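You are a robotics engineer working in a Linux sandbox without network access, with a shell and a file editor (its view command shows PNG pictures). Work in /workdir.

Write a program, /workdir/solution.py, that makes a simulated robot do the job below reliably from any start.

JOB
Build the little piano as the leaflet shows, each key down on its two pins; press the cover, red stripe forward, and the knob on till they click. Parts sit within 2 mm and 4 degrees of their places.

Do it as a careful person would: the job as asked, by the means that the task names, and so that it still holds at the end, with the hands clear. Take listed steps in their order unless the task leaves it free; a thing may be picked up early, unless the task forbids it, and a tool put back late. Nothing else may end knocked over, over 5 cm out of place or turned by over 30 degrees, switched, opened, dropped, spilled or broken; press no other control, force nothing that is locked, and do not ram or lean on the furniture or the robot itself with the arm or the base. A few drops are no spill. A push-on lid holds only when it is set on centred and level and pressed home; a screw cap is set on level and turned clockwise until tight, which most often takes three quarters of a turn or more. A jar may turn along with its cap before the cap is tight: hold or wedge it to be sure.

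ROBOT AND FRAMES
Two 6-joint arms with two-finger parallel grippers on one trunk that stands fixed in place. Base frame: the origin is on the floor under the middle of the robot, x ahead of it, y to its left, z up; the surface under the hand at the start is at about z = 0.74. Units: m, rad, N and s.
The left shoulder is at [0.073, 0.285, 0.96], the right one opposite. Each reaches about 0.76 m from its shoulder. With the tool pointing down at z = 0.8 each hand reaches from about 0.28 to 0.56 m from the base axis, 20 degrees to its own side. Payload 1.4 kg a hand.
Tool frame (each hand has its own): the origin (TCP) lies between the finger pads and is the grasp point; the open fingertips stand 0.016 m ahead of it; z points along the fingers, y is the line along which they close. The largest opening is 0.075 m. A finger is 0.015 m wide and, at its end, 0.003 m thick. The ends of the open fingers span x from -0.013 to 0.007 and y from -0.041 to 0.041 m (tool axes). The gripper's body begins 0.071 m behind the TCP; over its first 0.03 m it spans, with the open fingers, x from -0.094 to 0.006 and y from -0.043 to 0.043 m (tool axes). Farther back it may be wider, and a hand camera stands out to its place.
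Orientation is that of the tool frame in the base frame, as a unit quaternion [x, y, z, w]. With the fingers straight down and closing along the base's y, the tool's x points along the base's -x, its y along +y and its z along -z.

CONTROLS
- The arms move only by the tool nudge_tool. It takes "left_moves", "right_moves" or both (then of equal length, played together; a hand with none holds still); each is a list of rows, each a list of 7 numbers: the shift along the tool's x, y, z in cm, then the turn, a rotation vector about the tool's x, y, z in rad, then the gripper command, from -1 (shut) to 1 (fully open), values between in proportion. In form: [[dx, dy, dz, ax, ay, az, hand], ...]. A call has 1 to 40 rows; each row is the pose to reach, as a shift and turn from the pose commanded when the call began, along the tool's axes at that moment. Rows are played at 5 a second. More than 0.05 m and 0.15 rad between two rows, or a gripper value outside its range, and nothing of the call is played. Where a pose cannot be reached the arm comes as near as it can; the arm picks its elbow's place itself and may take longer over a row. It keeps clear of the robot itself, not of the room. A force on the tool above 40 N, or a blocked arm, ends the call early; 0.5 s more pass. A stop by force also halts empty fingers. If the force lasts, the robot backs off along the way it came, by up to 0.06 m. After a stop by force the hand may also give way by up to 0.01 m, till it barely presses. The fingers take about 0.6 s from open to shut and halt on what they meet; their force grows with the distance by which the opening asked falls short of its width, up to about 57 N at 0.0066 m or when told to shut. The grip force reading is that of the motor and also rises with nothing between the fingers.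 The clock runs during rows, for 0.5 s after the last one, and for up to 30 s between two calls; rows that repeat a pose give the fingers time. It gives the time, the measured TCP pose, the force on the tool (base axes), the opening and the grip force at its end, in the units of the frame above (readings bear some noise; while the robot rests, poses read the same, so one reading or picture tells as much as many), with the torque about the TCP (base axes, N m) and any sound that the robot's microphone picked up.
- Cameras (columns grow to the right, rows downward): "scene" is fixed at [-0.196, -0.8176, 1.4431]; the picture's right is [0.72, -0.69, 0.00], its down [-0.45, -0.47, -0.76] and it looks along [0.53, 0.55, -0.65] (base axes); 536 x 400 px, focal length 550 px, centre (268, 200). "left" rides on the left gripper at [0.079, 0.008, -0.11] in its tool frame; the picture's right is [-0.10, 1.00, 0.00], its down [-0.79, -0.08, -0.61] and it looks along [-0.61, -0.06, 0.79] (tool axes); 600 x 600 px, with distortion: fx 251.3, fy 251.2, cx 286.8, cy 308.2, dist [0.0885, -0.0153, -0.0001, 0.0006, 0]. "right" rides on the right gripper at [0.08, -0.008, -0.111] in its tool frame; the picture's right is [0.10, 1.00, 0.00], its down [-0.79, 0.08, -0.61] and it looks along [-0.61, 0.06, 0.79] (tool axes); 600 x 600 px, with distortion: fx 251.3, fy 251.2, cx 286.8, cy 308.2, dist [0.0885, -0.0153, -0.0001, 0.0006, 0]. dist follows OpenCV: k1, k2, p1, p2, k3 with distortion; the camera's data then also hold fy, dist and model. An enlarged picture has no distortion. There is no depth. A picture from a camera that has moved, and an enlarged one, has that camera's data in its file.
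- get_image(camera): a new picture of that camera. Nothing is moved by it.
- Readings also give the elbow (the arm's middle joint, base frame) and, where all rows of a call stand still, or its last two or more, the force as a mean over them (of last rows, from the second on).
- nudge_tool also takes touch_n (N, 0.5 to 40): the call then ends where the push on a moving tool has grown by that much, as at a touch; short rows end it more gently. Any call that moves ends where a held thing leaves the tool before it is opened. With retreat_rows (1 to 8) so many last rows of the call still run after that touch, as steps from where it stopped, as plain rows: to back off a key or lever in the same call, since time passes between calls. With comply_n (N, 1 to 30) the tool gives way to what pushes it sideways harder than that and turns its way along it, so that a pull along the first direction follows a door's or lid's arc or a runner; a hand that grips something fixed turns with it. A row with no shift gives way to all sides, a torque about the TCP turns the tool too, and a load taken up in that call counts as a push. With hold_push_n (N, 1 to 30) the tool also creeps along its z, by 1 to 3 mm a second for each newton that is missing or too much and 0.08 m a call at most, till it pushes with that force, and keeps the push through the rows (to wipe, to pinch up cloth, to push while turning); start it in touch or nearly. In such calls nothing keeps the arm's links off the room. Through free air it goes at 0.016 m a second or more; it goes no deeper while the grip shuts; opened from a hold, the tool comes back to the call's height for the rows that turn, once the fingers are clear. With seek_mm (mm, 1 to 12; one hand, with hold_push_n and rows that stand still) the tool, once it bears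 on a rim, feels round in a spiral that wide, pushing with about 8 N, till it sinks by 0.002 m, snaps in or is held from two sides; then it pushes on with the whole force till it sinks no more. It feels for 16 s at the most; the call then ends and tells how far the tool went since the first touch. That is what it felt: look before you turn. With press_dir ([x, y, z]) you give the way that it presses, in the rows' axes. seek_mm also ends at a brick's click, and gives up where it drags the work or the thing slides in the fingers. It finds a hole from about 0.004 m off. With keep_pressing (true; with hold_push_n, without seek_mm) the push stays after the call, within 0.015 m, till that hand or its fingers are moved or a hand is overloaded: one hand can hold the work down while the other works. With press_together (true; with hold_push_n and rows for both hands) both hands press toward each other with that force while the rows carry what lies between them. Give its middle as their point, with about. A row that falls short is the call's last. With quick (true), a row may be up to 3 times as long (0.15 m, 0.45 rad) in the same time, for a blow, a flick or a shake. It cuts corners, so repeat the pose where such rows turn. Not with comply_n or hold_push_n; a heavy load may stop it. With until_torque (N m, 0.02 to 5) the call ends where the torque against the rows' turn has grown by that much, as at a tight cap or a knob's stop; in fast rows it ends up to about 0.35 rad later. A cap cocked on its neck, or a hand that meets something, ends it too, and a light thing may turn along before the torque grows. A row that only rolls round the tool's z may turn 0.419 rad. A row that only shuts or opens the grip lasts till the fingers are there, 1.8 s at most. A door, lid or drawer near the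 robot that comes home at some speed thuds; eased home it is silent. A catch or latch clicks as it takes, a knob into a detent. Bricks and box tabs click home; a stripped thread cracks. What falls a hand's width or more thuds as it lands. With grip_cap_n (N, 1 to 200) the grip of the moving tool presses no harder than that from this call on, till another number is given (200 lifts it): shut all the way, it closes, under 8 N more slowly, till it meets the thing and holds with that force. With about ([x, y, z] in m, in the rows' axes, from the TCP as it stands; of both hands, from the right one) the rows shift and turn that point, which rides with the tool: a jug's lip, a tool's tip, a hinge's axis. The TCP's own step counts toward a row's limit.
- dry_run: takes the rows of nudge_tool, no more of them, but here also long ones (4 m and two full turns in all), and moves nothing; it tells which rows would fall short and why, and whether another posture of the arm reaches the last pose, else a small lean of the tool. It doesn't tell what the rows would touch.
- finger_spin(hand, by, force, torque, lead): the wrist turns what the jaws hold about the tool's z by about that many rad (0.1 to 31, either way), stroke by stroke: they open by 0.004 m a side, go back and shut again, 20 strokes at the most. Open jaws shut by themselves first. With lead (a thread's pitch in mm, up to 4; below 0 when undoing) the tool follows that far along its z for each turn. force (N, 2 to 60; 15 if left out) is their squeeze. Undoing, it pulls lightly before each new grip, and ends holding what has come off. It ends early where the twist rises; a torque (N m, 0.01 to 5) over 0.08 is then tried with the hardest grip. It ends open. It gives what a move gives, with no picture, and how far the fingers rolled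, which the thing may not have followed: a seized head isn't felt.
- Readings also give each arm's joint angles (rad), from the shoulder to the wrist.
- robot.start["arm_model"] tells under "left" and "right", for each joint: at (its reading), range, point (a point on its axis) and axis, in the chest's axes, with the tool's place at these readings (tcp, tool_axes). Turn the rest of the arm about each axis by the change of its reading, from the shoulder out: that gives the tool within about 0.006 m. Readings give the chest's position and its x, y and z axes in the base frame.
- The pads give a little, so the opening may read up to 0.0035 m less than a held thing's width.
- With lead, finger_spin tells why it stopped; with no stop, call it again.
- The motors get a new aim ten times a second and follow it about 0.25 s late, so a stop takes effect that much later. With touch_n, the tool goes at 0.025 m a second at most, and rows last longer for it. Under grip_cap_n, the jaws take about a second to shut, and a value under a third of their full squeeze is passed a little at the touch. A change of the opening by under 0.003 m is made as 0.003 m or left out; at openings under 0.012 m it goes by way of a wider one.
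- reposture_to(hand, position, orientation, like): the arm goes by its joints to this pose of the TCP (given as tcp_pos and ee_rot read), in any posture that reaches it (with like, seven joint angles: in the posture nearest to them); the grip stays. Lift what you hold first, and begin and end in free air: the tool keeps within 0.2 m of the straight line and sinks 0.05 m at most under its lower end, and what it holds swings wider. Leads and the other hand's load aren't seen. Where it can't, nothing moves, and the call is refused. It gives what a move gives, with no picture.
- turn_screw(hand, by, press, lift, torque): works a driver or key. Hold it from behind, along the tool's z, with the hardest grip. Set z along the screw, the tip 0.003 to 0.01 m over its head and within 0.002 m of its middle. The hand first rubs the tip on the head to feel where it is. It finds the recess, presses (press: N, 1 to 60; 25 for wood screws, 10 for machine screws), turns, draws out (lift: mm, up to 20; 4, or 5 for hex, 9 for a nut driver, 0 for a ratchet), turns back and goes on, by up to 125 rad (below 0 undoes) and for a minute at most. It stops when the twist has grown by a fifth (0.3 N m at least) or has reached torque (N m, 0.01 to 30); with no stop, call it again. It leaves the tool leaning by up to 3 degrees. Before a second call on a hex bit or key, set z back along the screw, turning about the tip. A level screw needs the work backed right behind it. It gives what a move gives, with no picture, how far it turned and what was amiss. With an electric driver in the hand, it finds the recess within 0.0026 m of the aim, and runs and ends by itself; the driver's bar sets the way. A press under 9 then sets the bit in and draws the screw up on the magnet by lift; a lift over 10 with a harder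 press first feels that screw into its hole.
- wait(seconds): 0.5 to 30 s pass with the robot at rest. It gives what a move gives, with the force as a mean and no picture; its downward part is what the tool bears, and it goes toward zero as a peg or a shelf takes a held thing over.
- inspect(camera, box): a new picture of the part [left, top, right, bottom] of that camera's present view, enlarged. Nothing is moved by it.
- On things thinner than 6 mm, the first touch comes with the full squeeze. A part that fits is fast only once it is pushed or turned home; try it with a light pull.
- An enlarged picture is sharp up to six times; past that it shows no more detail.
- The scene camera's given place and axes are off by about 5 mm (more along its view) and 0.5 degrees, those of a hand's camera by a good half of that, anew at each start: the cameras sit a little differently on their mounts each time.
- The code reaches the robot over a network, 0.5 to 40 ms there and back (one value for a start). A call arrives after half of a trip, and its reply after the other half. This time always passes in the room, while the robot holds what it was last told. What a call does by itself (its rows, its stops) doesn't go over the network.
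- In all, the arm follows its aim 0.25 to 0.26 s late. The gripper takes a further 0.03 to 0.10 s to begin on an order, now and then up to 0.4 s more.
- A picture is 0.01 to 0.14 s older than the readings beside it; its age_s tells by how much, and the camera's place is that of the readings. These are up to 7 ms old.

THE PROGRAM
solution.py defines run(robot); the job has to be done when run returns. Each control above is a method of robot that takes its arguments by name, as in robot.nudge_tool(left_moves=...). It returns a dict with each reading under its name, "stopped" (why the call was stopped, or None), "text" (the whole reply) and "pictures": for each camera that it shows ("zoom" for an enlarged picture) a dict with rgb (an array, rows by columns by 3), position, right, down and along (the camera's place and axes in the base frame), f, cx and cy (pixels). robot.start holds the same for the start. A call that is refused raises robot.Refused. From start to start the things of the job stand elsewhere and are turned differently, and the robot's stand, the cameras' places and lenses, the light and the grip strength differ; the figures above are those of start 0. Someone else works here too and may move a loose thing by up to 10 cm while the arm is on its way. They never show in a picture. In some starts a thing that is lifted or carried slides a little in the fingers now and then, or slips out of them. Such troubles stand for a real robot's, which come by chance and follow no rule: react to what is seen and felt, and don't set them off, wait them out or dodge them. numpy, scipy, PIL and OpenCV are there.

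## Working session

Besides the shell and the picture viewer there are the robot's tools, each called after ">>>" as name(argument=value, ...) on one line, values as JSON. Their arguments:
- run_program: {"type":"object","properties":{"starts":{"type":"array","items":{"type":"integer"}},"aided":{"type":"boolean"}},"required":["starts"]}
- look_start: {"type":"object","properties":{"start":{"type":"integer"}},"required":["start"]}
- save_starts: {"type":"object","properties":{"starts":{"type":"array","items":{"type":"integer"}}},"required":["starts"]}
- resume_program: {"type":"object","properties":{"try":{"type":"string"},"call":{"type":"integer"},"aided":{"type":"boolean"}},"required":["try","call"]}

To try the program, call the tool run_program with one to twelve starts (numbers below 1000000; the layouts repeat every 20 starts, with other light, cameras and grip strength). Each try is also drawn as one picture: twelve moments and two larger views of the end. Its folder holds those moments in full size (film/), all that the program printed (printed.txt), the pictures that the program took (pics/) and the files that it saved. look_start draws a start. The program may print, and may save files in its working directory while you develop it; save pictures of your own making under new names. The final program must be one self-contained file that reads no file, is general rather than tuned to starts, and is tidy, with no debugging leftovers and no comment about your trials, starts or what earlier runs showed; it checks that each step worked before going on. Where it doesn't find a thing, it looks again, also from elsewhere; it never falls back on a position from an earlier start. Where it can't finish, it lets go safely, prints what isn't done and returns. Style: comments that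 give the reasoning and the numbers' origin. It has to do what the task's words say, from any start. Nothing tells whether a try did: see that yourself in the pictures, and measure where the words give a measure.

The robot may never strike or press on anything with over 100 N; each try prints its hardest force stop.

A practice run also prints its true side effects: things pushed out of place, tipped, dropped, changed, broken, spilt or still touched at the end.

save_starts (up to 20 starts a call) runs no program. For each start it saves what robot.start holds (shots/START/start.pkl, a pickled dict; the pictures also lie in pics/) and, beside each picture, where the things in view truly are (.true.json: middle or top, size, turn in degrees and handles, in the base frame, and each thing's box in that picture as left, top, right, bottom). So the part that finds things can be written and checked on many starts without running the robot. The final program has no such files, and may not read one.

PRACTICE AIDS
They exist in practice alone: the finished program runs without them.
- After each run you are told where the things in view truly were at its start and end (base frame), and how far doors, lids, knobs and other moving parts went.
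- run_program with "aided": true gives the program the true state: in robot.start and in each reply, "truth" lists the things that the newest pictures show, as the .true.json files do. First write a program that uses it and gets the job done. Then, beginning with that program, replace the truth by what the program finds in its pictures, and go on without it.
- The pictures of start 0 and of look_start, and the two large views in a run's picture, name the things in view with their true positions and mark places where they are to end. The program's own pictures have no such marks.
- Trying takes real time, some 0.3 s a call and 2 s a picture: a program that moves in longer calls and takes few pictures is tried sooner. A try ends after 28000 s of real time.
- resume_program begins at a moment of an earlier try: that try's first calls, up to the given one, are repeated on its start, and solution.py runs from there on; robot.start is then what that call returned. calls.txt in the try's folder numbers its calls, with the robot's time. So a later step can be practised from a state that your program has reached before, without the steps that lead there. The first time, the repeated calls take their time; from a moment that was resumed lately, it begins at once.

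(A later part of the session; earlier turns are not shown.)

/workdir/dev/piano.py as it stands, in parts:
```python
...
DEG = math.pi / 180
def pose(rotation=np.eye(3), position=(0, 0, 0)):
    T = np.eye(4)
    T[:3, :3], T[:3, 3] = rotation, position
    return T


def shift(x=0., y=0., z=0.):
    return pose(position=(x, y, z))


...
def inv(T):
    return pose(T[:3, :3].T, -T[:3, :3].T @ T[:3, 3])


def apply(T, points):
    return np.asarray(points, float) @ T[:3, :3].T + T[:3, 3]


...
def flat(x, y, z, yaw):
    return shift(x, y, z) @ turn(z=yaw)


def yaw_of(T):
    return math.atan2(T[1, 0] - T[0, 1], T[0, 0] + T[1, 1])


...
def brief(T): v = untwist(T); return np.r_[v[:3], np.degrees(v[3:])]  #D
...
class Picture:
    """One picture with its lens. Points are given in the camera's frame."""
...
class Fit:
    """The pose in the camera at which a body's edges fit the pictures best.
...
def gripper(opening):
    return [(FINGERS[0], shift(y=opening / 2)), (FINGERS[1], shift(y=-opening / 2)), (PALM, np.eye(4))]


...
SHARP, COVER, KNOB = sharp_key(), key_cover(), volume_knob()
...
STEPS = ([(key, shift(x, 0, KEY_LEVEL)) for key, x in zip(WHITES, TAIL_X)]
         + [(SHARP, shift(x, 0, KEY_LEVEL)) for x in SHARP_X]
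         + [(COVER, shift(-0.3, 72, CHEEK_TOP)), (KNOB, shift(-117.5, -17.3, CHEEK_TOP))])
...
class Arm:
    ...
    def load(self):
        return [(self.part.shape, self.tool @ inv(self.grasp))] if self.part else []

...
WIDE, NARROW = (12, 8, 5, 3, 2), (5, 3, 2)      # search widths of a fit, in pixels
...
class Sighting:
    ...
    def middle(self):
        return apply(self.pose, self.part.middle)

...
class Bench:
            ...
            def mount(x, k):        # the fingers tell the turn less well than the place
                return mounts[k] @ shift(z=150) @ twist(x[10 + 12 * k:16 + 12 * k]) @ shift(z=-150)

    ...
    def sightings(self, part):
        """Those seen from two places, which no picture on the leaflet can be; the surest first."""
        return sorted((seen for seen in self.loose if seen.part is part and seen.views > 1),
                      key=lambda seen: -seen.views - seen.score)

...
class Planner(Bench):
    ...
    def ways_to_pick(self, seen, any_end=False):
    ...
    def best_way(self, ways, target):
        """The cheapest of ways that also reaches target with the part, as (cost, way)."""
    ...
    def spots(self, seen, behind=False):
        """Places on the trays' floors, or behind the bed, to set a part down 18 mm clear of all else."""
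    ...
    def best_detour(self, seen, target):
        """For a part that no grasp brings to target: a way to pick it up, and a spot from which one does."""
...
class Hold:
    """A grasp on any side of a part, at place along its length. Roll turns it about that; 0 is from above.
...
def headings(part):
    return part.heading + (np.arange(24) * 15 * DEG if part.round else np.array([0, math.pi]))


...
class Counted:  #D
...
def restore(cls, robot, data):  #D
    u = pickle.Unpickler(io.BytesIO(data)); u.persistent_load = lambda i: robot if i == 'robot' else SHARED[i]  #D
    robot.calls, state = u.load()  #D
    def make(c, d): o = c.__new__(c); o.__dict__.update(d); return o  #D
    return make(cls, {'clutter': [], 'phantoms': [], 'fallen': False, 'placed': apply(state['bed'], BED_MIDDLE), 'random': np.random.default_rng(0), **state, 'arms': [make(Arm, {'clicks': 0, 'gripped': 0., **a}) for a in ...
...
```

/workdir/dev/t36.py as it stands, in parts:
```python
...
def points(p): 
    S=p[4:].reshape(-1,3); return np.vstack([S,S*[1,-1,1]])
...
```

>>> run_program(starts=[300117])

```text
start 300117: the program ran to its end; ended at 1306 s after 751 calls; force stops 0; side effects: none; picture: runs/073_start300117/film.png
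truly, at the start (base frame, m): key bed middle [0.362, -0.031, 0.765], turned 84.0 degrees; c note key middle [0.363, 0.244, 0.752], turned -4.0 degrees; sharp key middle [0.462, -0.248, 0.758], turned -88.0 degrees; d note key middle [0.571, 0.232, 0.752], turned -2.0 degrees; sharp key middle [0.462, -0.294, 0.758], turned -91.0 degrees; e note key middle [0.311, 0.247, 0.752], turned -2.0 degrees; f note key middle [0.467, 0.238, 0.752], turned -1.0 degrees; sharp key middle [0.463, -0.34, 0.758], turned -90.0 degrees; g note key middle [0.417, 0.23, 0.752], turned 170.0 degrees; sharp key middle [0.462, -0.386, 0.758], turned -92.0 degrees; a note key middle [0.519, 0.235, 0.752], turned -4.0 degrees; sharp key middle [0.462, -0.432, 0.758], turned -89.0 degrees; b note key middle [0.315, -0.32, 0.752], turned 179.0 degrees; top c note key middle [0.367, -0.32, 0.752], turned -179.0 degrees; key cover middle [0.575, -0.34, 0.754], turned -90.0 degrees; volume knob middle [0.448, 0.364, 0.753], turned -93.0 degrees
truly, at the end (base frame, m): key bed middle [0.373, -0.026, 0.765], turned -91.0 degrees; c note key middle [0.367, 0.04, 0.767], turned -91.0 degrees; sharp key middle [0.391, -0.039, 0.773], turned -90.0 degrees; d note key middle [0.367, 0.017, 0.767], turned -91.0 degrees; sharp key middle [0.39, -0.066, 0.773], turned -91.0 degrees; e note key middle [0.367, -0.007, 0.767], turned -91.0 degrees; f note key middle [0.367, -0.03, 0.767], turned -91.0 degrees; sharp key middle [0.392, 0.003, 0.773], turned -90.0 degrees; g note key middle [0.366, -0.054, 0.767], turned -91.0 degrees; sharp key middle [0.392, 0.031, 0.773], turned -91.0 degrees; a note key middle [0.366, -0.077, 0.767], turned -91.0 degrees; sharp key middle [0.391, -0.093, 0.773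], turned -90.0 degrees; b note key middle [0.366, -0.101, 0.767], turned -91.0 degrees; top c note key middle [0.366, -0.124, 0.767], turned -91.0 degrees; key cover middle [0.444, -0.042, 0.788], turned -91.0 degrees; volume knob middle [0.355, 0.076, 0.788], turned -106.0 degrees
built
```

```bash
cd /workdir; f=runs/073_start300117/log.txt; n=$(grep -n "pick cover" $f | head -1 | cut -d: -f1); sed -n "$n,\$p" $f | grep -v land | cut -c1-190 | head -90; python3 - <<'E'
from PIL import Image, ImageDraw
import glob,os
ns=['681_right','685_right','703_right','705_right','707_right','714_right','716_right','722_right','745_left','752_left','758_left','765_left']
W=Image.new('RGB',(1600,1200))
for i,n in enumerate(ns):
    m=Image.open(f'runs/072_start300117/pics/{n}.png').convert('RGB').resize((400,400)); ImageDraw.Draw(m).text((5,5),n,fill=(255,255,0)); W.paste(m,(400*(i%4),400*(i//4)))
W.save('view/c300117.png')
E
```

```text
 899 pick cover right back1 pitch10 slant-11 cost1.3 room 20.00
 903    again 0.91 1.00 [ 0.8  0.1 -0.5 -0.1 -0.8 -0.3] 741.09
 906    closer 0.00 [ 0. -0. -0.  0. -0.  0.]
 906 pick cover right back1 pitch10 slant-11 cost1.3 room 20.00
 909    again 0.00 1.00 [ 0.1 16.3  0.2 -0.   0.1 -1.9] 740.88
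 913 survey [ 592.4 -329.4] {} cover90/100
 915 survey [ 515.7 -320.2] {'distance': 280.0} cover91/100
 915 pick cover right back1 pitch10 slant0 cost0.3 room 20.00
 919    again 0.88 1.00 [ 0.6 -0.4 -1.5  0.1 -0.7 -0.6] 739.88
 922    closer 0.92 [-0.5  0.6  0.8 -0.  -0.3  0.1]
 922    at pick [0.8 1.5 0.2]
 923    width 39.30 [ 19.2   0.   26.  179.4   0.  -15.3]
 928    bed [81.7 93.7] [ 0.7  1.5  0.5 -0.   0.1 -0.1]
 928    held [41.5 85.8] [  5.3 322. ] [-1.4  0.1  0.7 -0.2 -0.5 -0.2]
 929    hold [85.2 85.9] [ 29.3 324.3] [-2.1  0.   0.6 -0.2 -0.3 -0.2]
 929   holes [  0.4 -13.5  35.7   0.3  -8.9  39.9]
 934    bed [85.  92.9] [-0.2 -0.6 -0.1 -0.1 -0.1  0.2]
 934    held [56.8 83.9] [ 23.7 360.2] [ 0.1 -0.2 -0.2 -0.4 -0.2  0.1]
 935    hold [56.8 83.9] [ 23.7 360.2] [ 0.1 -0.2 -0.2 -0.4 -0.2  0.1]
 935   holes [ 2.2 -0.8 10.6  2.2 -1.3 12.5]
 946    bed [86.6 91.1] [-0.   0.1  0.2  0.   0.1 -0. ]
 946    held [87.5 82.9] [ 36.7 354. ] [-0.  -0.   0.1 -0.1  0.1 -0. ]
 946    hold [87.5 82.9] [ 36.7 354. ] [-0.  -0.   0.1 -0.1  0.1 -0. ]
 946   holes [ 0.2 -1.2 13.2  0.2 -0.3 13.1]
 956    bed [86.1 91.2] [-0.   0.1  0.  -0.1 -0.1  0. ]
 956    held [87.8 82.7] [ 37.8 347.2] [ 0.  -0.1 -0.1 -0.2 -0.1  0. ]
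 956    hold [87.8 82.7] [ 37.8 347.2] [ 0.  -0.1 -0.1 -0.2 -0.1  0. ]
 956   holes [ 0.5 -0.  12.8  0.5 -0.  13.3]
 959    glide 0.00 [ 0.8 -0.3  6.9  0.8 -0.5  7.4] [0.3, 2.1, 5.9]
 960    bed [86.2 92.7] [-0.  -0.  -0.4  0.   0.  -0.1]
 961    held [87.5 84.4] [ 36.9 366.3] [-0.  -0.1 -0.  -0.1 -0.   0. ]
 961    hold [87.5 84.4] [ 36.9 366.3] [-0.  -0.1 -0.  -0.1 -0.   0. ]
 961   holes [ 0.7 -0.4  7.   0.7 -0.4  7.8]
 966 PLAY right stopped in row 14 (right hand): it sank and bears again, or is held from two sides; the commanded pose is now the measured one snap 39.30 []
 966    partner left [ 0.4  2.3 -1.  -0.  -0.1 -0.2]
 967    sought 1
 967   pressed 1 [-1.6 -0.5  3.3 -1.7 -0.8 -1.9]
 969 CHECKPOINT 707 knob
 969 pick knob left back0 pitch0 slant0 cost0.0 room 20.00
 972    again 0.78 1.00 [ 3.1  5.8  1.4  0.7 -0.4  0. ] 739.37
 975    closer 0.80 [-0.1 -0.9  0.7 -0.   0.   0. ]
 976    at pick [ 0.5 -0.9 -1.5]
 976    width 21.70 [   0.     0.3   20.5 -127.3  127.3    0. ]
 982    bed [94.5 89.6] [-2.2 -2.  -1.3  0.2  0.4 -0.1]
 982    held [54.2 93.5] [43.4 99.1] [ 0.4  0.3  0.9 -0.1  0.2 -0. ]
 983    hold [54.2 93.5] [43.4 99.1] [ 0.4  0.3  0.9 -0.1  0.2 -0. ]
 983   holes [ 3.2 -3.2 36.9]
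 990    bed [91.5 83.3] [ 1.9 -2.3 -1.  -0.1  0.  -0.3]
 990    held [56.5 93.6] [ 46.6 101.5] [-0.1 -0.2  0.3 -0.2  0.1  0. ]
 991    hold [56.5 93.6] [ 46.6 101.5] [-0.1 -0.2  0.3 -0.2  0.1  0. ]
 991   holes [-1.5  2.  16.7]
1004    bed [91.4 82.4] [-0.1 -0.2 -0.3  0.1  0.1 -0.1]
1004    held [57.7 93.6] [ 46.2 101. ] [ 0.  -0.   0.1  0.1  0.   0. ]
1005    hold [57.7 93.6] [ 46.2 101. ] [ 0.  -0.   0.1  0.1  0.   0. ]
1005   holes [-0.5  0.8 16.5]
1017    bed [89.2 84.5] [ 0.2  0.1  0.2  0.  -0.1  0.1]
1017    held [59.4 93.9] [ 49.4 103.1] [ 0.  -0.   0.1  0.2  0.   0. ]
1018    hold [59.4 93.9] [ 49.4 103.1] [ 0.  -0.   0.1  0.2  0.   0. ]
1018   holes [ 0.6 -0.2 14.4]
1021    glide 0.00 [-0.1 -0.6  1.5] [0.5, 0.0, 3.8]
1023    bed [88.7 83.9] [ 0.3 -0.  -0.2 -0.1 -0.2  0. ]
1023    held [54.9 93.7] [ 44.8 112.8] [-0.1 -0.1  0.3  0.2  0.1  0. ]
1024    hold [54.9 93.7] [ 44.8 112.8] [-0.1 -0.1  0.3  0.2  0.1  0. ]
1024   holes [-0.4 -0.8  2.3]
1032 PLAY left None snap 21.60 []
1033    partner right [-3.   0.9  2.5 -0.4 -0.3 -0.4]
1034   pressed 1 [-0.4 -0.2  1.2]
```

View /workdir/view/c300117.png

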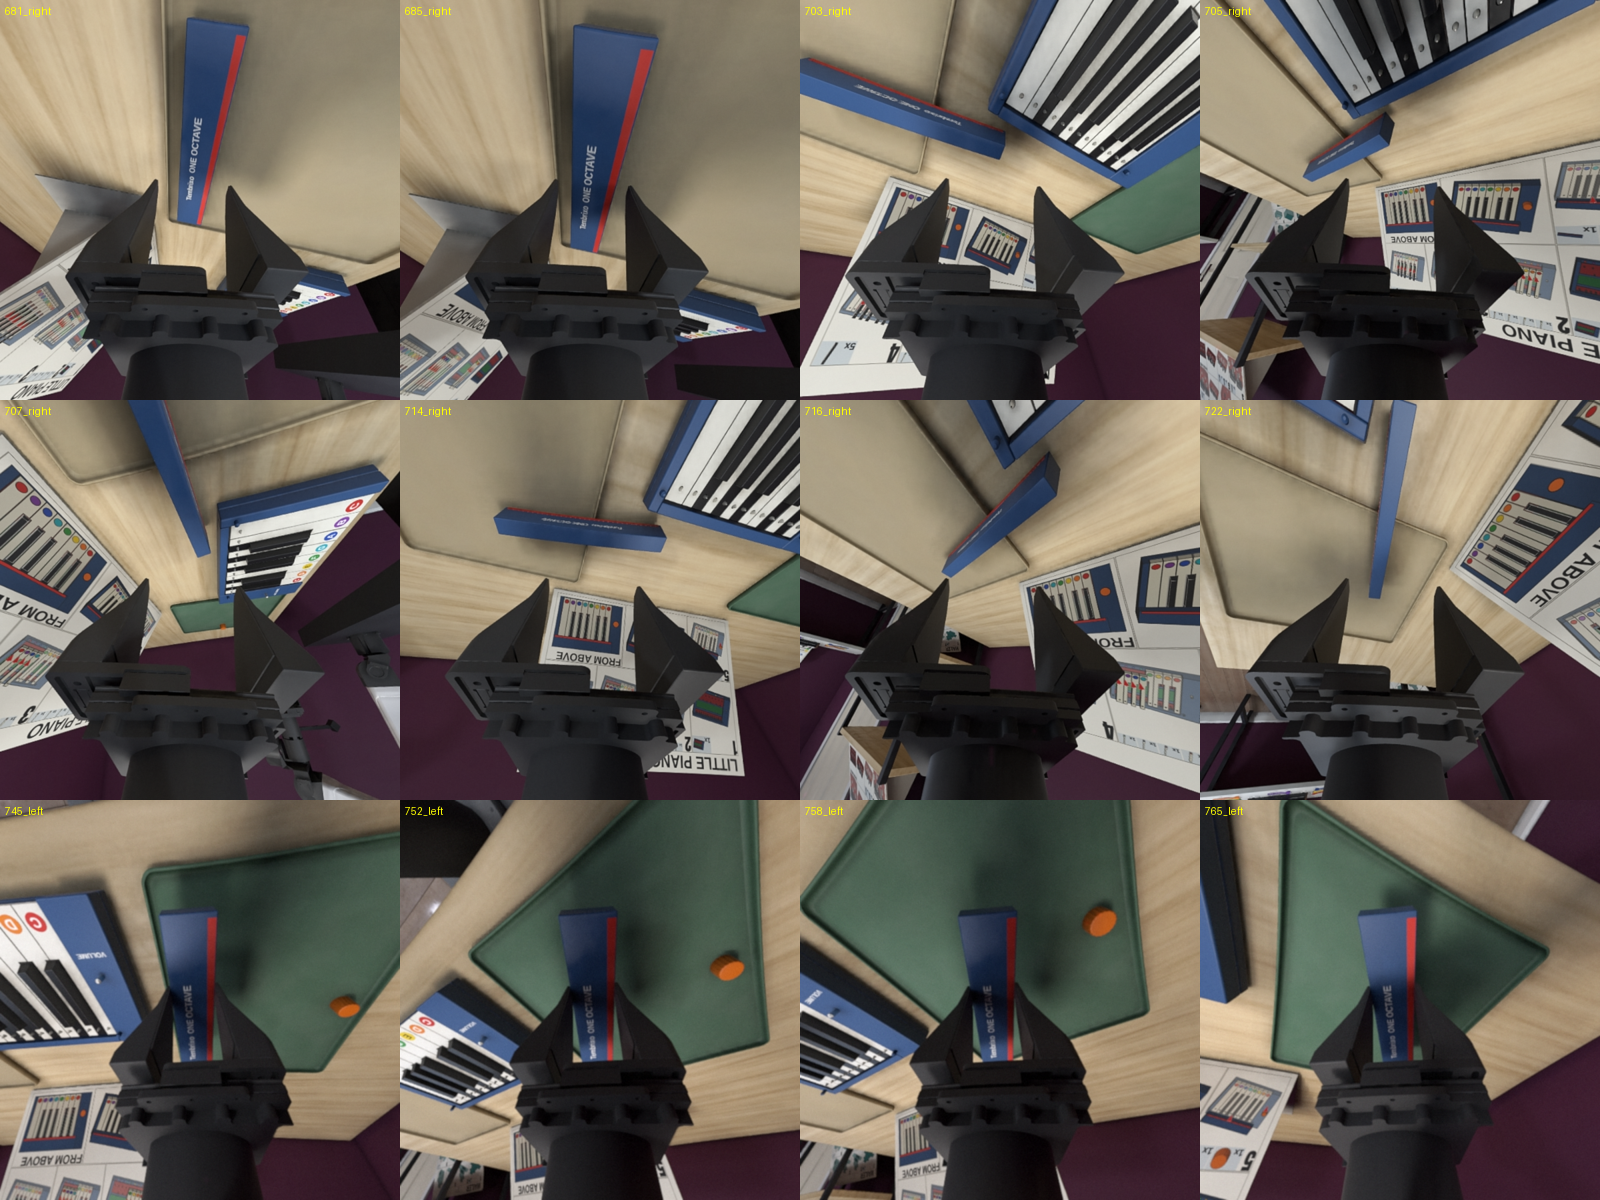

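```bash
cd /workdir; cat src/b_pic.py | sed -n 1,75p; sed -n 50,135p src/f_look.py; grep -n "def clutter" -A28 src/f_look.py; cat runs/072_start300117/pics/745_left.json; grep -n "^COVER" -B3 -A12 src/d_things.py
```

```text
# ----------------------------------------------------------------------------------------
# Pictures
# ----------------------------------------------------------------------------------------

class Picture:
    """One picture with its lens. Points are given in the camera's frame."""

    def __init__(self, data):
        self.rgb = np.ascontiguousarray(data["rgb"][..., :3]).astype(np.float32)
        self.size = np.array(self.rgb.shape[1::-1])
        self.focal = np.array([data["f"], data.get("fy", data["f"])])
        self.centre = np.array([data["cx"], data["cy"]]) - 0.5    # pixels count from their middles
        self.dist = data.get("dist")
        self.scale = max(1., data["f"] / 251)       # its enlargement

    def pixels(self, points):
        depth = np.maximum(points[..., 2], 1e-3)
        x, y = np.clip(points[..., 0] / depth, -2, 2), np.clip(points[..., 1] / depth, -2, 2)
        if self.dist is not None:
            k1, k2, p1, p2, k3 = self.dist
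            r2 = np.minimum(x * x + y * y, 4)
            k = 1 + r2 * (k1 + r2 * (k2 + r2 * k3))
            x, y = (x * k + 2 * p1 * x * y + p2 * (r2 + 2 * x * x),
                    y * k + p1 * (r2 + 2 * y * y) + 2 * p2 * x * y)
        return np.stack([x, y], -1) * self.focal + self.centre

    def inside(self, pixels, margin):
        return ((pixels > margin) & (pixels < self.size - 1 - margin)).all(-1)

    def colours(self, pixels):
        pixels = pixels.astype(np.float32)
        return cv2.remap(self.rgb, pixels[..., 0], pixels[..., 1], cv2.INTER_LINEAR,
                         borderMode=cv2.BORDER_REPLICATE)


class View:
    """What a hand camera shows from where it stands. Poses are in the base frame."""

    def __init__(self, arm):
        self.arm, self.camera, self.picture = arm, arm.camera, arm.picture()
        self.hand = [(shape, inv(arm.mount) @ P) for shape, P in gripper(arm.width)]

    def blockers(self, others):
        return self.hand + [(shape, inv(self.camera) @ P) for shape, P in others]

    def pixels(self, points):
        return self.picture.pixels(apply(inv(self.camera), points))

    def shows(self, points):
        local = apply(inv(self.camera), points)
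        return (self.picture.inside(self.pixels(points), 6) & (local[:, 2] > 25)
                & (cast(self.hand, local)[0] > local[:, 2]))

    def close_up(self, points, margin=14):
        """An enlarged picture of the part of the view that holds points."""
        pixels = np.clip(self.pixels(points), 0, 600)
        half = np.clip(np.ptp(pixels, axis=0).max() / 2 + margin, 50, 220)
        middle = np.clip((pixels.min(0) + pixels.max(0)) / 2, half, 600 - half)
        return self.arm.enlarged(np.r_[middle - half, middle + half])

    def fit(self, body, guess, spread, others=(), reaches=WIDE, starts=(np.eye(4),), pivot=(0, 0, 0), pictures=None):
        """The best of the fits that begin at guess moved by each of starts."""
        others, guess = self.blockers(others), inv(self.camera) @ guess
        best = None
        for start in starts:
            fit = Fit(pictures or [self.picture], body, guess, spread, others, reaches, pivot, guess @ start)
            if best is None or fit.score > best.score:
                best = fit
            if best.score > 0.85:
                break
        best.seen, best.pose = best.pose, self.camera @ best.pose
        return best

    def search(self, pattern, point, radius, count, least, others=()):
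        return [T for _, T in pattern.search(self.picture, self.camera, self.blockers(others),
                                             np.array([*point[:2], LEVEL]), radius, count, least)]

    def find_bed(self, body, point, radius, others=()):
        """The best fit of the bed, with what is on it, among the likely places near point."""
        starts = [shift(x) for x in (0, -10, 10)]
        places = self.search(Pattern(merged(body), 4., 48), point, radius, 2, 0.35, others)
        fits = [self.fit(body, T, [20, 20, 15, .08, .08, .1], others, (16, *WIDE), starts) for T in places]
        return max((fit for fit in fits if fit.score > GOOD), key=lambda fit: fit.score, default=None)

    def read_label(self, T):
        """The white keys that may lie along the bar found at T, by their label, with their poses."""
        x, y = np.meshgrid(np.arange(-24., 25), np.arange(-110., 111))
        strip = self.picture.colours(self.pixels(apply(T, np.dstack([x, y + WHITE_BAR.middle[1], KEY_HEIGHT + 0 * x]))))
        r = np.hypot(*np.ogrid[-11:12, -11:12])
        disc, around = r < 7.5, (r > 8.5) & (r < 11)
        response = cv2.filter2D(strip.min(2), -1, around / around.sum() - disc / disc.sum())
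        at = np.unravel_index(np.where((np.abs(y) > 40) & (np.abs(x) < 12), response, -999)[11:-11].argmax(),
                              (len(y) - 22, x.shape[1]))
        patch = strip[at[0]:at[0] + 23, at[1] - 11:at[1] + 12]
        colour = np.median(patch[disc & (r > 4.5)], axis=0) / (np.percentile(patch[r > 8.5], 80, axis=0) + 1)
        note = np.argmin([abs(wrap(hue(colour) - hue(c / COLOURS[WHITE]))) for c in COLOURS[NOTE:]])
        along = y[at[0] + 11, 0]
        label = T @ flat(x[0, at[1]], along + WHITE_BAR.middle[1], 0, math.pi * (along > 0))
        return [(key, label @ shift(-key.holes[1, 0], -LABEL_Y)) for key in WHITES[note::7]]

    def fit_lying(self, part, guess, others=(), slides=(0,), pictures=None, reaches=WIDE):
        """Fits a part that lies about flat. A sharp's edges tell little of its height and tilt."""
        height, tilt = (2, 0.012) if part is SHARP else (3, 0.025)
        spread = np.r_[8 + 12 * part.long_axis[:2], height, tilt, tilt, 1e-3 if part.round else 0.08]
        starts = [shift(*slide * part.long_axis) for slide in slides]
        fit = self.fit(part.body, guess, spread, others, reaches, starts, part.middle, pictures)
        return Sighting(part, fit.pose, fit.score)

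    def hole_darkness(self, picture, T, size=1.):
        """How much darker than all around it a face is at T (log of brightness).

        A key's hole, or one of size times its width, gives 0.15 or more, a plain face less than 0.05.
        """
        x, y = np.meshgrid(np.arange(-9, 9.1, 0.5), np.arange(-12, 12.1, 0.5))
        points = apply(inv(self.camera) @ T, size * np.dstack([x, y, 0 * x]))
        look = cv2.GaussianBlur(np.log(picture.colours(picture.pixels(points)).mean(2) + 12), (0, 0), 1.5)
        ring = [(round(7 * math.cos(a)), round(7 * math.sin(a))) for a in np.arange(8) * 45 * DEG]
        around = np.min([np.roll(look, step, (0, 1)) for step in ring], axis=0)
        return max(0., (around - look)[(np.abs(x) < 2.6) & (np.abs(y) < 4.1)].max())

    def rim_steps(self, part, T, reach):
151:    def clutter(self, spot):
152-        """Points within 10 mm of spot that differ in colour from the floor. Shadows differ by less than 0.1."""
153-        low, high = spot.part.low - 10, spot.part.high + 10
154-        points = apply(spot.pose, list(product(np.arange(low[0], high[0], 3), np.arange(low[1], high[1], 3), [0])))
155-        held = [(Shape(9.).add(box(*np.c_[low + 6, high - 6].ravel()), WHITE), P) for _, P in self.arm.load]
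156-        unhidden = cast(self.blockers(held), apply(inv(self.camera), points))[1] == 2 * FLOOR
157-        points = points[self.shows(points) & unhidden]
158-        if not len(points):
159-            return []
160-        colours = tone(self.picture.colours(self.pixels(points)[None]))[0, :, 1:]
161-        return list(points[np.linalg.norm(colours - np.median(colours, axis=0), axis=1) > 0.12, :2])
162-
163-    def likely_slips(self, picture, T, pivot, most_swing):
164-        """Moves of a sharp at T that put its crosswise edges on steps in the picture; the best first.
165-
166-        Its long edges are no guide, since those of the slots behind it look just like them.
167-        """
168-        T = inv(self.camera) @ T
169-        edges = SHARP_PROFILE[cast([(SHARP.shape, T)], apply(T, SHARP_PROFILE))[0] > apply(T, SHARP_PROFILE)[:, 2] - 1]
170-        look = cv2.GaussianBlur(np.log(picture.rgb.mean(2) + 12), (0, 0), 2 * picture.scale, sigmaY=0.5 * picture.scale)
171-        steps = np.tanh(np.abs(np.gradient(look, axis=0)) * picture.scale / 0.15)
172-        slides = np.stack(np.meshgrid(0, np.arange(-14, 14, 0.3), np.arange(-8, 8, 0.4)), -1).reshape(-1, 3)
173-        merits, moves = [], []
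174-        for angle in np.arange(-most_swing, most_swing + 0.005, 0.01):
175-            swing = shift(*pivot) @ turn(x=angle) @ shift(*-pivot)
176-            pixels = picture.pixels(apply(T, apply(swing, edges) + slides[:, None])).astype(np.float32)
177-            merit = cv2.remap(steps, pixels[..., 0], pixels[..., 1], cv2.INTER_LINEAR).sum(1)
178-            merit = merit - 0.03 * np.abs(slides[:, 2])
179-            merits.append(merit.max())
{"position": [0.2805, 0.1975, 0.9383], "right": [0.179, 0.9833, -0.0307], "down": [0.7731, -0.1212, 0.6225], "along": [0.6085, -0.1352, -0.7819], "f": 251.3, "cx": 286.8, "cy": 308.2, "fy": 251.2, "dist": [0.0885, -0.0153, -0.0001, 0.0006, 0], "model": "radial", "age_s": 0.025}
```

```bash
cd /workdir; sed -n '/def lose/,$p' src/g_bench.py; sed -n '/^class Part/,/^def /p' src/d_things.py; ls runs/073_start300117/*.pkl; cat dev/xh.py | head -40
```

```text
    def lose(self, seen):
        """Notes that a part has fallen or been upset near seen."""
        self.loose = [other for other in self.loose if other is not seen] + [seen]
        seen.views, self.fallen = 0, True

    def sightings(self, part):
        """Those seen from two places, which no picture on the leaflet can be; the surest first."""
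        return sorted((seen for seen in self.loose if seen.part is part and seen.views > 1),
                      key=lambda seen: -seen.views - seen.score)

    def missing(self, parts):
        return [part for part in set(parts) if len(self.sightings(part)) < parts.count(part)]

    def survey(self, point, wanted, **viewpoint):
        view = self.look_at(np.array(point), **viewpoint)
        if view:
            found = view.loose_parts(point, 210, wanted, self.obstacles)
            log('survey', np.array(point), viewpoint, *['%s%d/%d' % (s.part.name, 100 * s.score, 100 * s.lead) for s in found])  #D
            keep('survey', view, [view.picture], point)  #D
            for seen in found:
                self.enter(seen)

    @property
    def table(self):
        """Points from which all of the table within reach is seen."""
        return [np.array([x, self.bed[1, 3] + dy]) for dy in (-300, 300, 0, -450, 450) for x in (320, 480)]

    def seek(self, parts, places):
        """Looks over places, from one side after the other, till parts are found lying upright."""
        for viewpoint in ({}, dict(roll=1.2, distance=320.), dict(roll=-1.2, distance=320.),
                          dict(roll=0.7, slant=0.2, distance=300.)):
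            for point in places:
                if self.missing(parts):
                    self.survey(point, self.missing(parts), **viewpoint)
            for seen in [seen for seen in self.loose if seen.views == 1]:
                if seen in self.loose and seen.part in self.missing(parts):
                    self.survey(seen.middle[:2], self.missing(parts), **{**viewpoint, "distance": 280.})
        return not self.missing(parts)

    def take_stock(self):
        """Finds all parts. The trays lie about 0.3 m to either side of the bed."""
        x, y, _ = apply(self.bed, BED_MIDDLE)
        parts = [part for part, _ in STEPS]
        trays = [(x + dx, y + dy) for dy in (290, -300) for dx in (-50, 50)]
        if not self.seek(parts, trays) and not self.seek(parts, self.table):
            raise Stuck("not found: " + ", ".join(part.name for part in self.missing(parts)))
        self.loose = [seen for part in set(parts) for seen in self.sightings(part)[:parts.count(part)]]
        points = np.vstack([seen.outline for seen in self.loose])
        self.floors = [ConvexHull(side) for side in (points[points[:, 1] > y], points[points[:, 1] < y]) if len(side)]
        self.near = min(apply(self.bed, BED.corners)[:, 0].min(), points[:, 0].min() - 25)
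        self.far = max([x + 180] + [seen.middle[0] + 45 for seen in self.loose])


class Part:
    """A kind of loose part. Its frame has the origin on its underside, and y toward the rear.

    holes: x and y of each hole, and how far its pin stands above the part's seat.
    hold: the point between the fingertips when it is gripped; width: its width there.
    beside: the top of what lies under the fingers at its seat, in the bed's frame.
    """

    def __init__(self, name, shape, holes, hold, width, beside):
        self.name, self.shape, self.hold, self.width, self.beside = name, shape, np.array(hold, float), width, beside
        self.holes, self.pins = np.array(holes) * [1, 1, 0], np.array(holes)[:, 2]
        self.body = [(shape, np.eye(4))]
        self.low, self.high = shape.corners.min(0), shape.corners.max(0)
        self.middle, self.size = (self.low + self.high) / 2, self.high - self.low
        self.round = len(holes) == 1
        self.long_axis, self.short_axis = np.eye(3)[[0, 1] if self.size[0] > 100 else [1, 0]]
        self.heading = math.atan2(self.long_axis[1], self.long_axis[0])
        self.outline = np.array([(x, y, 0) for x in np.linspace(self.low[0], self.high[0], 2 + int(self.size[0] / 15))
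                                 for y in np.linspace(self.low[1], self.high[1], 2 + int(self.size[1] / 15))])


def white_key(k, name):
runs/073_start300117/kept.pkl
runs/073_start300117/state_133.pkl
runs/073_start300117/state_210.pkl
runs/073_start300117/state_245.pkl
runs/073_start300117/state_283.pkl
runs/073_start300117/state_317.pkl
runs/073_start300117/state_351.pkl
runs/073_start300117/state_403.pkl
runs/073_start300117/state_436.pkl
runs/073_start300117/state_471.pkl
runs/073_start300117/state_506.pkl
runs/073_start300117/state_545.pkl
runs/073_start300117/state_577.pkl
runs/073_start300117/state_617.pkl
runs/073_start300117/state_652.pkl
runs/073_start300117/state_707.pkl

def tell(arm, tag):
    r = arm.robot.get_image(camera=arm.side)
    s = arm.robot.get_image(camera='scene')
    out = {}
    for t in list(r.get('truth', [])) + list(s.get('truth', [])):
        if 'green' in t['name'] or t['name'].startswith(KEYNAME):
            out[t['name'][:5]] = np.r_[np.array(t['centre']) * 1e3, np.array(t['foot_top_z']) * 1e3, t['yaw']]
    print(tag, *['%s %s' % kv for kv in sorted(out.items())], 'z %.1f' % arm.tool[2, 3], np.array(arm.reply[arm.side + '_wrist_force']))
```

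```bash
cd /workdir/dev; cat > x70.py <<'E'
import json, numpy as np
from PIL import Image
import piano as P
from piano import *
class R:
    Refused=Exception
w=restore(Builder, Counted(R()), open('../runs/073_start300117/state_652.pkl','rb').read())
left=w.arms[0]
print('floors',[f.points[f.vertices].round().tolist() for f in w.floors], w.far, w.near)
# the cover as it lay at the end of the failed try
seen=w.sightings(COVER)[0]
print('was', brief(seen.pose), seen.middle)
seen.pose=flat(408,280,744,yaw_of(seen.pose)+(-153+90)*DEG)@shift(-COVER.middle[0],-COVER.middle[1])
target=w.bed@STEPS[13][1]
print('direct', w.best_way(w.ways_to_pick(seen),target))
import time
for clutter in ([],[np.array([400,200.]),np.array([420,240.]),np.array([400,290.])]):
    w.clutter=clutter; t=time.time()
    way,spot=w.best_detour(seen,target)
    print(len(list(w.spots(seen))), way and way.note, spot and brief(spot.pose), time.time()-t)
# pose in the hand
for n in (745,752,758,765):
    d=json.load(open(f'../runs/072_start300117/pics/{n}_left.json')); d['rgb']=np.array(Image.open(f'../runs/072_start300117/pics/{n}_left.png').convert('RGB'))
    pic=Picture(d); cam=pose(np.array([d['right'],d['down'],d['along']]).T,1000*np.array(d['position']))
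    hand=[(s,inv(left.mount)@Q) for s,Q in gripper(40)]
    best=None
    for place in (-45,-20,0,20,45):
      for h in headings(COVER):
        g=Hold(COVER,place,0.,h).grasp
        guess=inv(left.mount)@inv(g)
        f=Fit([pic],COVER.body,guess,[15,5,8,.15,.15,.05],hand,WIDE,apply(g,(0,0,10)),guess)
        if best is None or f.score>best[0].score: best=f,g,place,h
    f,g,place,h=best
    print(n,round(f.score,2),place,round(h,2),brief(inv(g)@inv(left.mount@f.pose)), 'cam',d['position'], 'cover', brief(cam@f.pose))
E
python3 x70.py
```

```text
floors [[[584.0, 332.0], [456.0, 394.0], [433.0, 394.0], [300.0, 343.0], [297.0, 178.0], [415.0, 162.0], [581.0, 167.0]], [[615.0, -437.0], [608.0, -220.0], [569.0, -221.0], [316.0, -235.0], [318.0, -400.0], [421.0, -434.0], [576.0, -438.0]]] 637.273422309229 270.08082401604594
was [ 592.  -328.8  741.6   -1.2    1.   -88.2] [ 592.3 -328.8  751.7]
direct (inf, None)
194 left back1 pitch-10 slant0 cost0.3 [457.5 272.4 744.    0.    0.   60. ] 1.0113780498504639
116 None None 0.19811606407165527
745 0.72 45 3.14 [-0.4  1.5  3.8 -9.9  0.1 -2.4] cam [0.2805, 0.1975, 0.9383] cover [407.5 169.8 806.9  -0.5  17.1 172.1]
752 0.36 45 3.14 [ 2.1  0.6 -9.9  0.2  0.3 -2.1] cam [0.3042, 0.3041, 0.9311] cover [406.4 224.8 782.6   0.3   0.5 145.1]
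758 0.55 45 3.14 [  2.4   0.1 -10.5  -1.4  -1.3  -1.8] cam [0.3599, 0.3154, 0.9348] cover [465.2 234.6 788.    0.7   1.8 145. ]
765 0.85 45 3.14 [  2.1   0.  -10.7  -1.8  -1.1  -1.7] cam [0.2888, 0.234, 0.9327] cover [ 406.8  278.2  780.2   -2.7   -2.9 -156.9]
```

```bash
cd /workdir; ls; cat build.sh final.sh; wc -l src/*.py; md5sum /tmp/final_071.py solution.py
```

```text
__pycache__
build.sh
dev
exp.sh
final.sh
pics
runs
shots
solution.py
src
start0
view
#!/bin/bash
# build.sh [LAST [RUN CALL]]
cd /workdir; cat src/*.py > dev/piano.py; cp dev/piano.py solution.py
[ -n "$1" ] && echo "LAST = $1" >> solution.py
[ -n "$2" ] && python3 -c "import glob;print('STATE =',open(glob.glob('runs/$2*/state_$3.pkl')[0],'rb').read())" >> solution.py
python3 -m py_compile solution.py
#!/bin/bash
# the final build: no dev files, no dev lines
cd /workdir; cat src/[a-l]_*.py | grep -v '#D$' > solution.py; python3 -m py_compile solution.py
    92 src/a_geom.py
    35 src/b_pic.py
   292 src/c_fit.py
   126 src/d_things.py
   246 src/e_arm.py
   227 src/f_look.py
   214 src/g_bench.py
   207 src/h_plan.py
   494 src/i_work.py
   188 src/j_fallen.py
   288 src/k_build.py
    13 src/l_run.py
    22 src/y_dev.py
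    20 src/z_run.py
  2464 total
d588525a7b533d8c853e5518b7112a1f  /tmp/final_071.py
67cc4cbd697e933c8ae1e31f858d249d  solution.py
```

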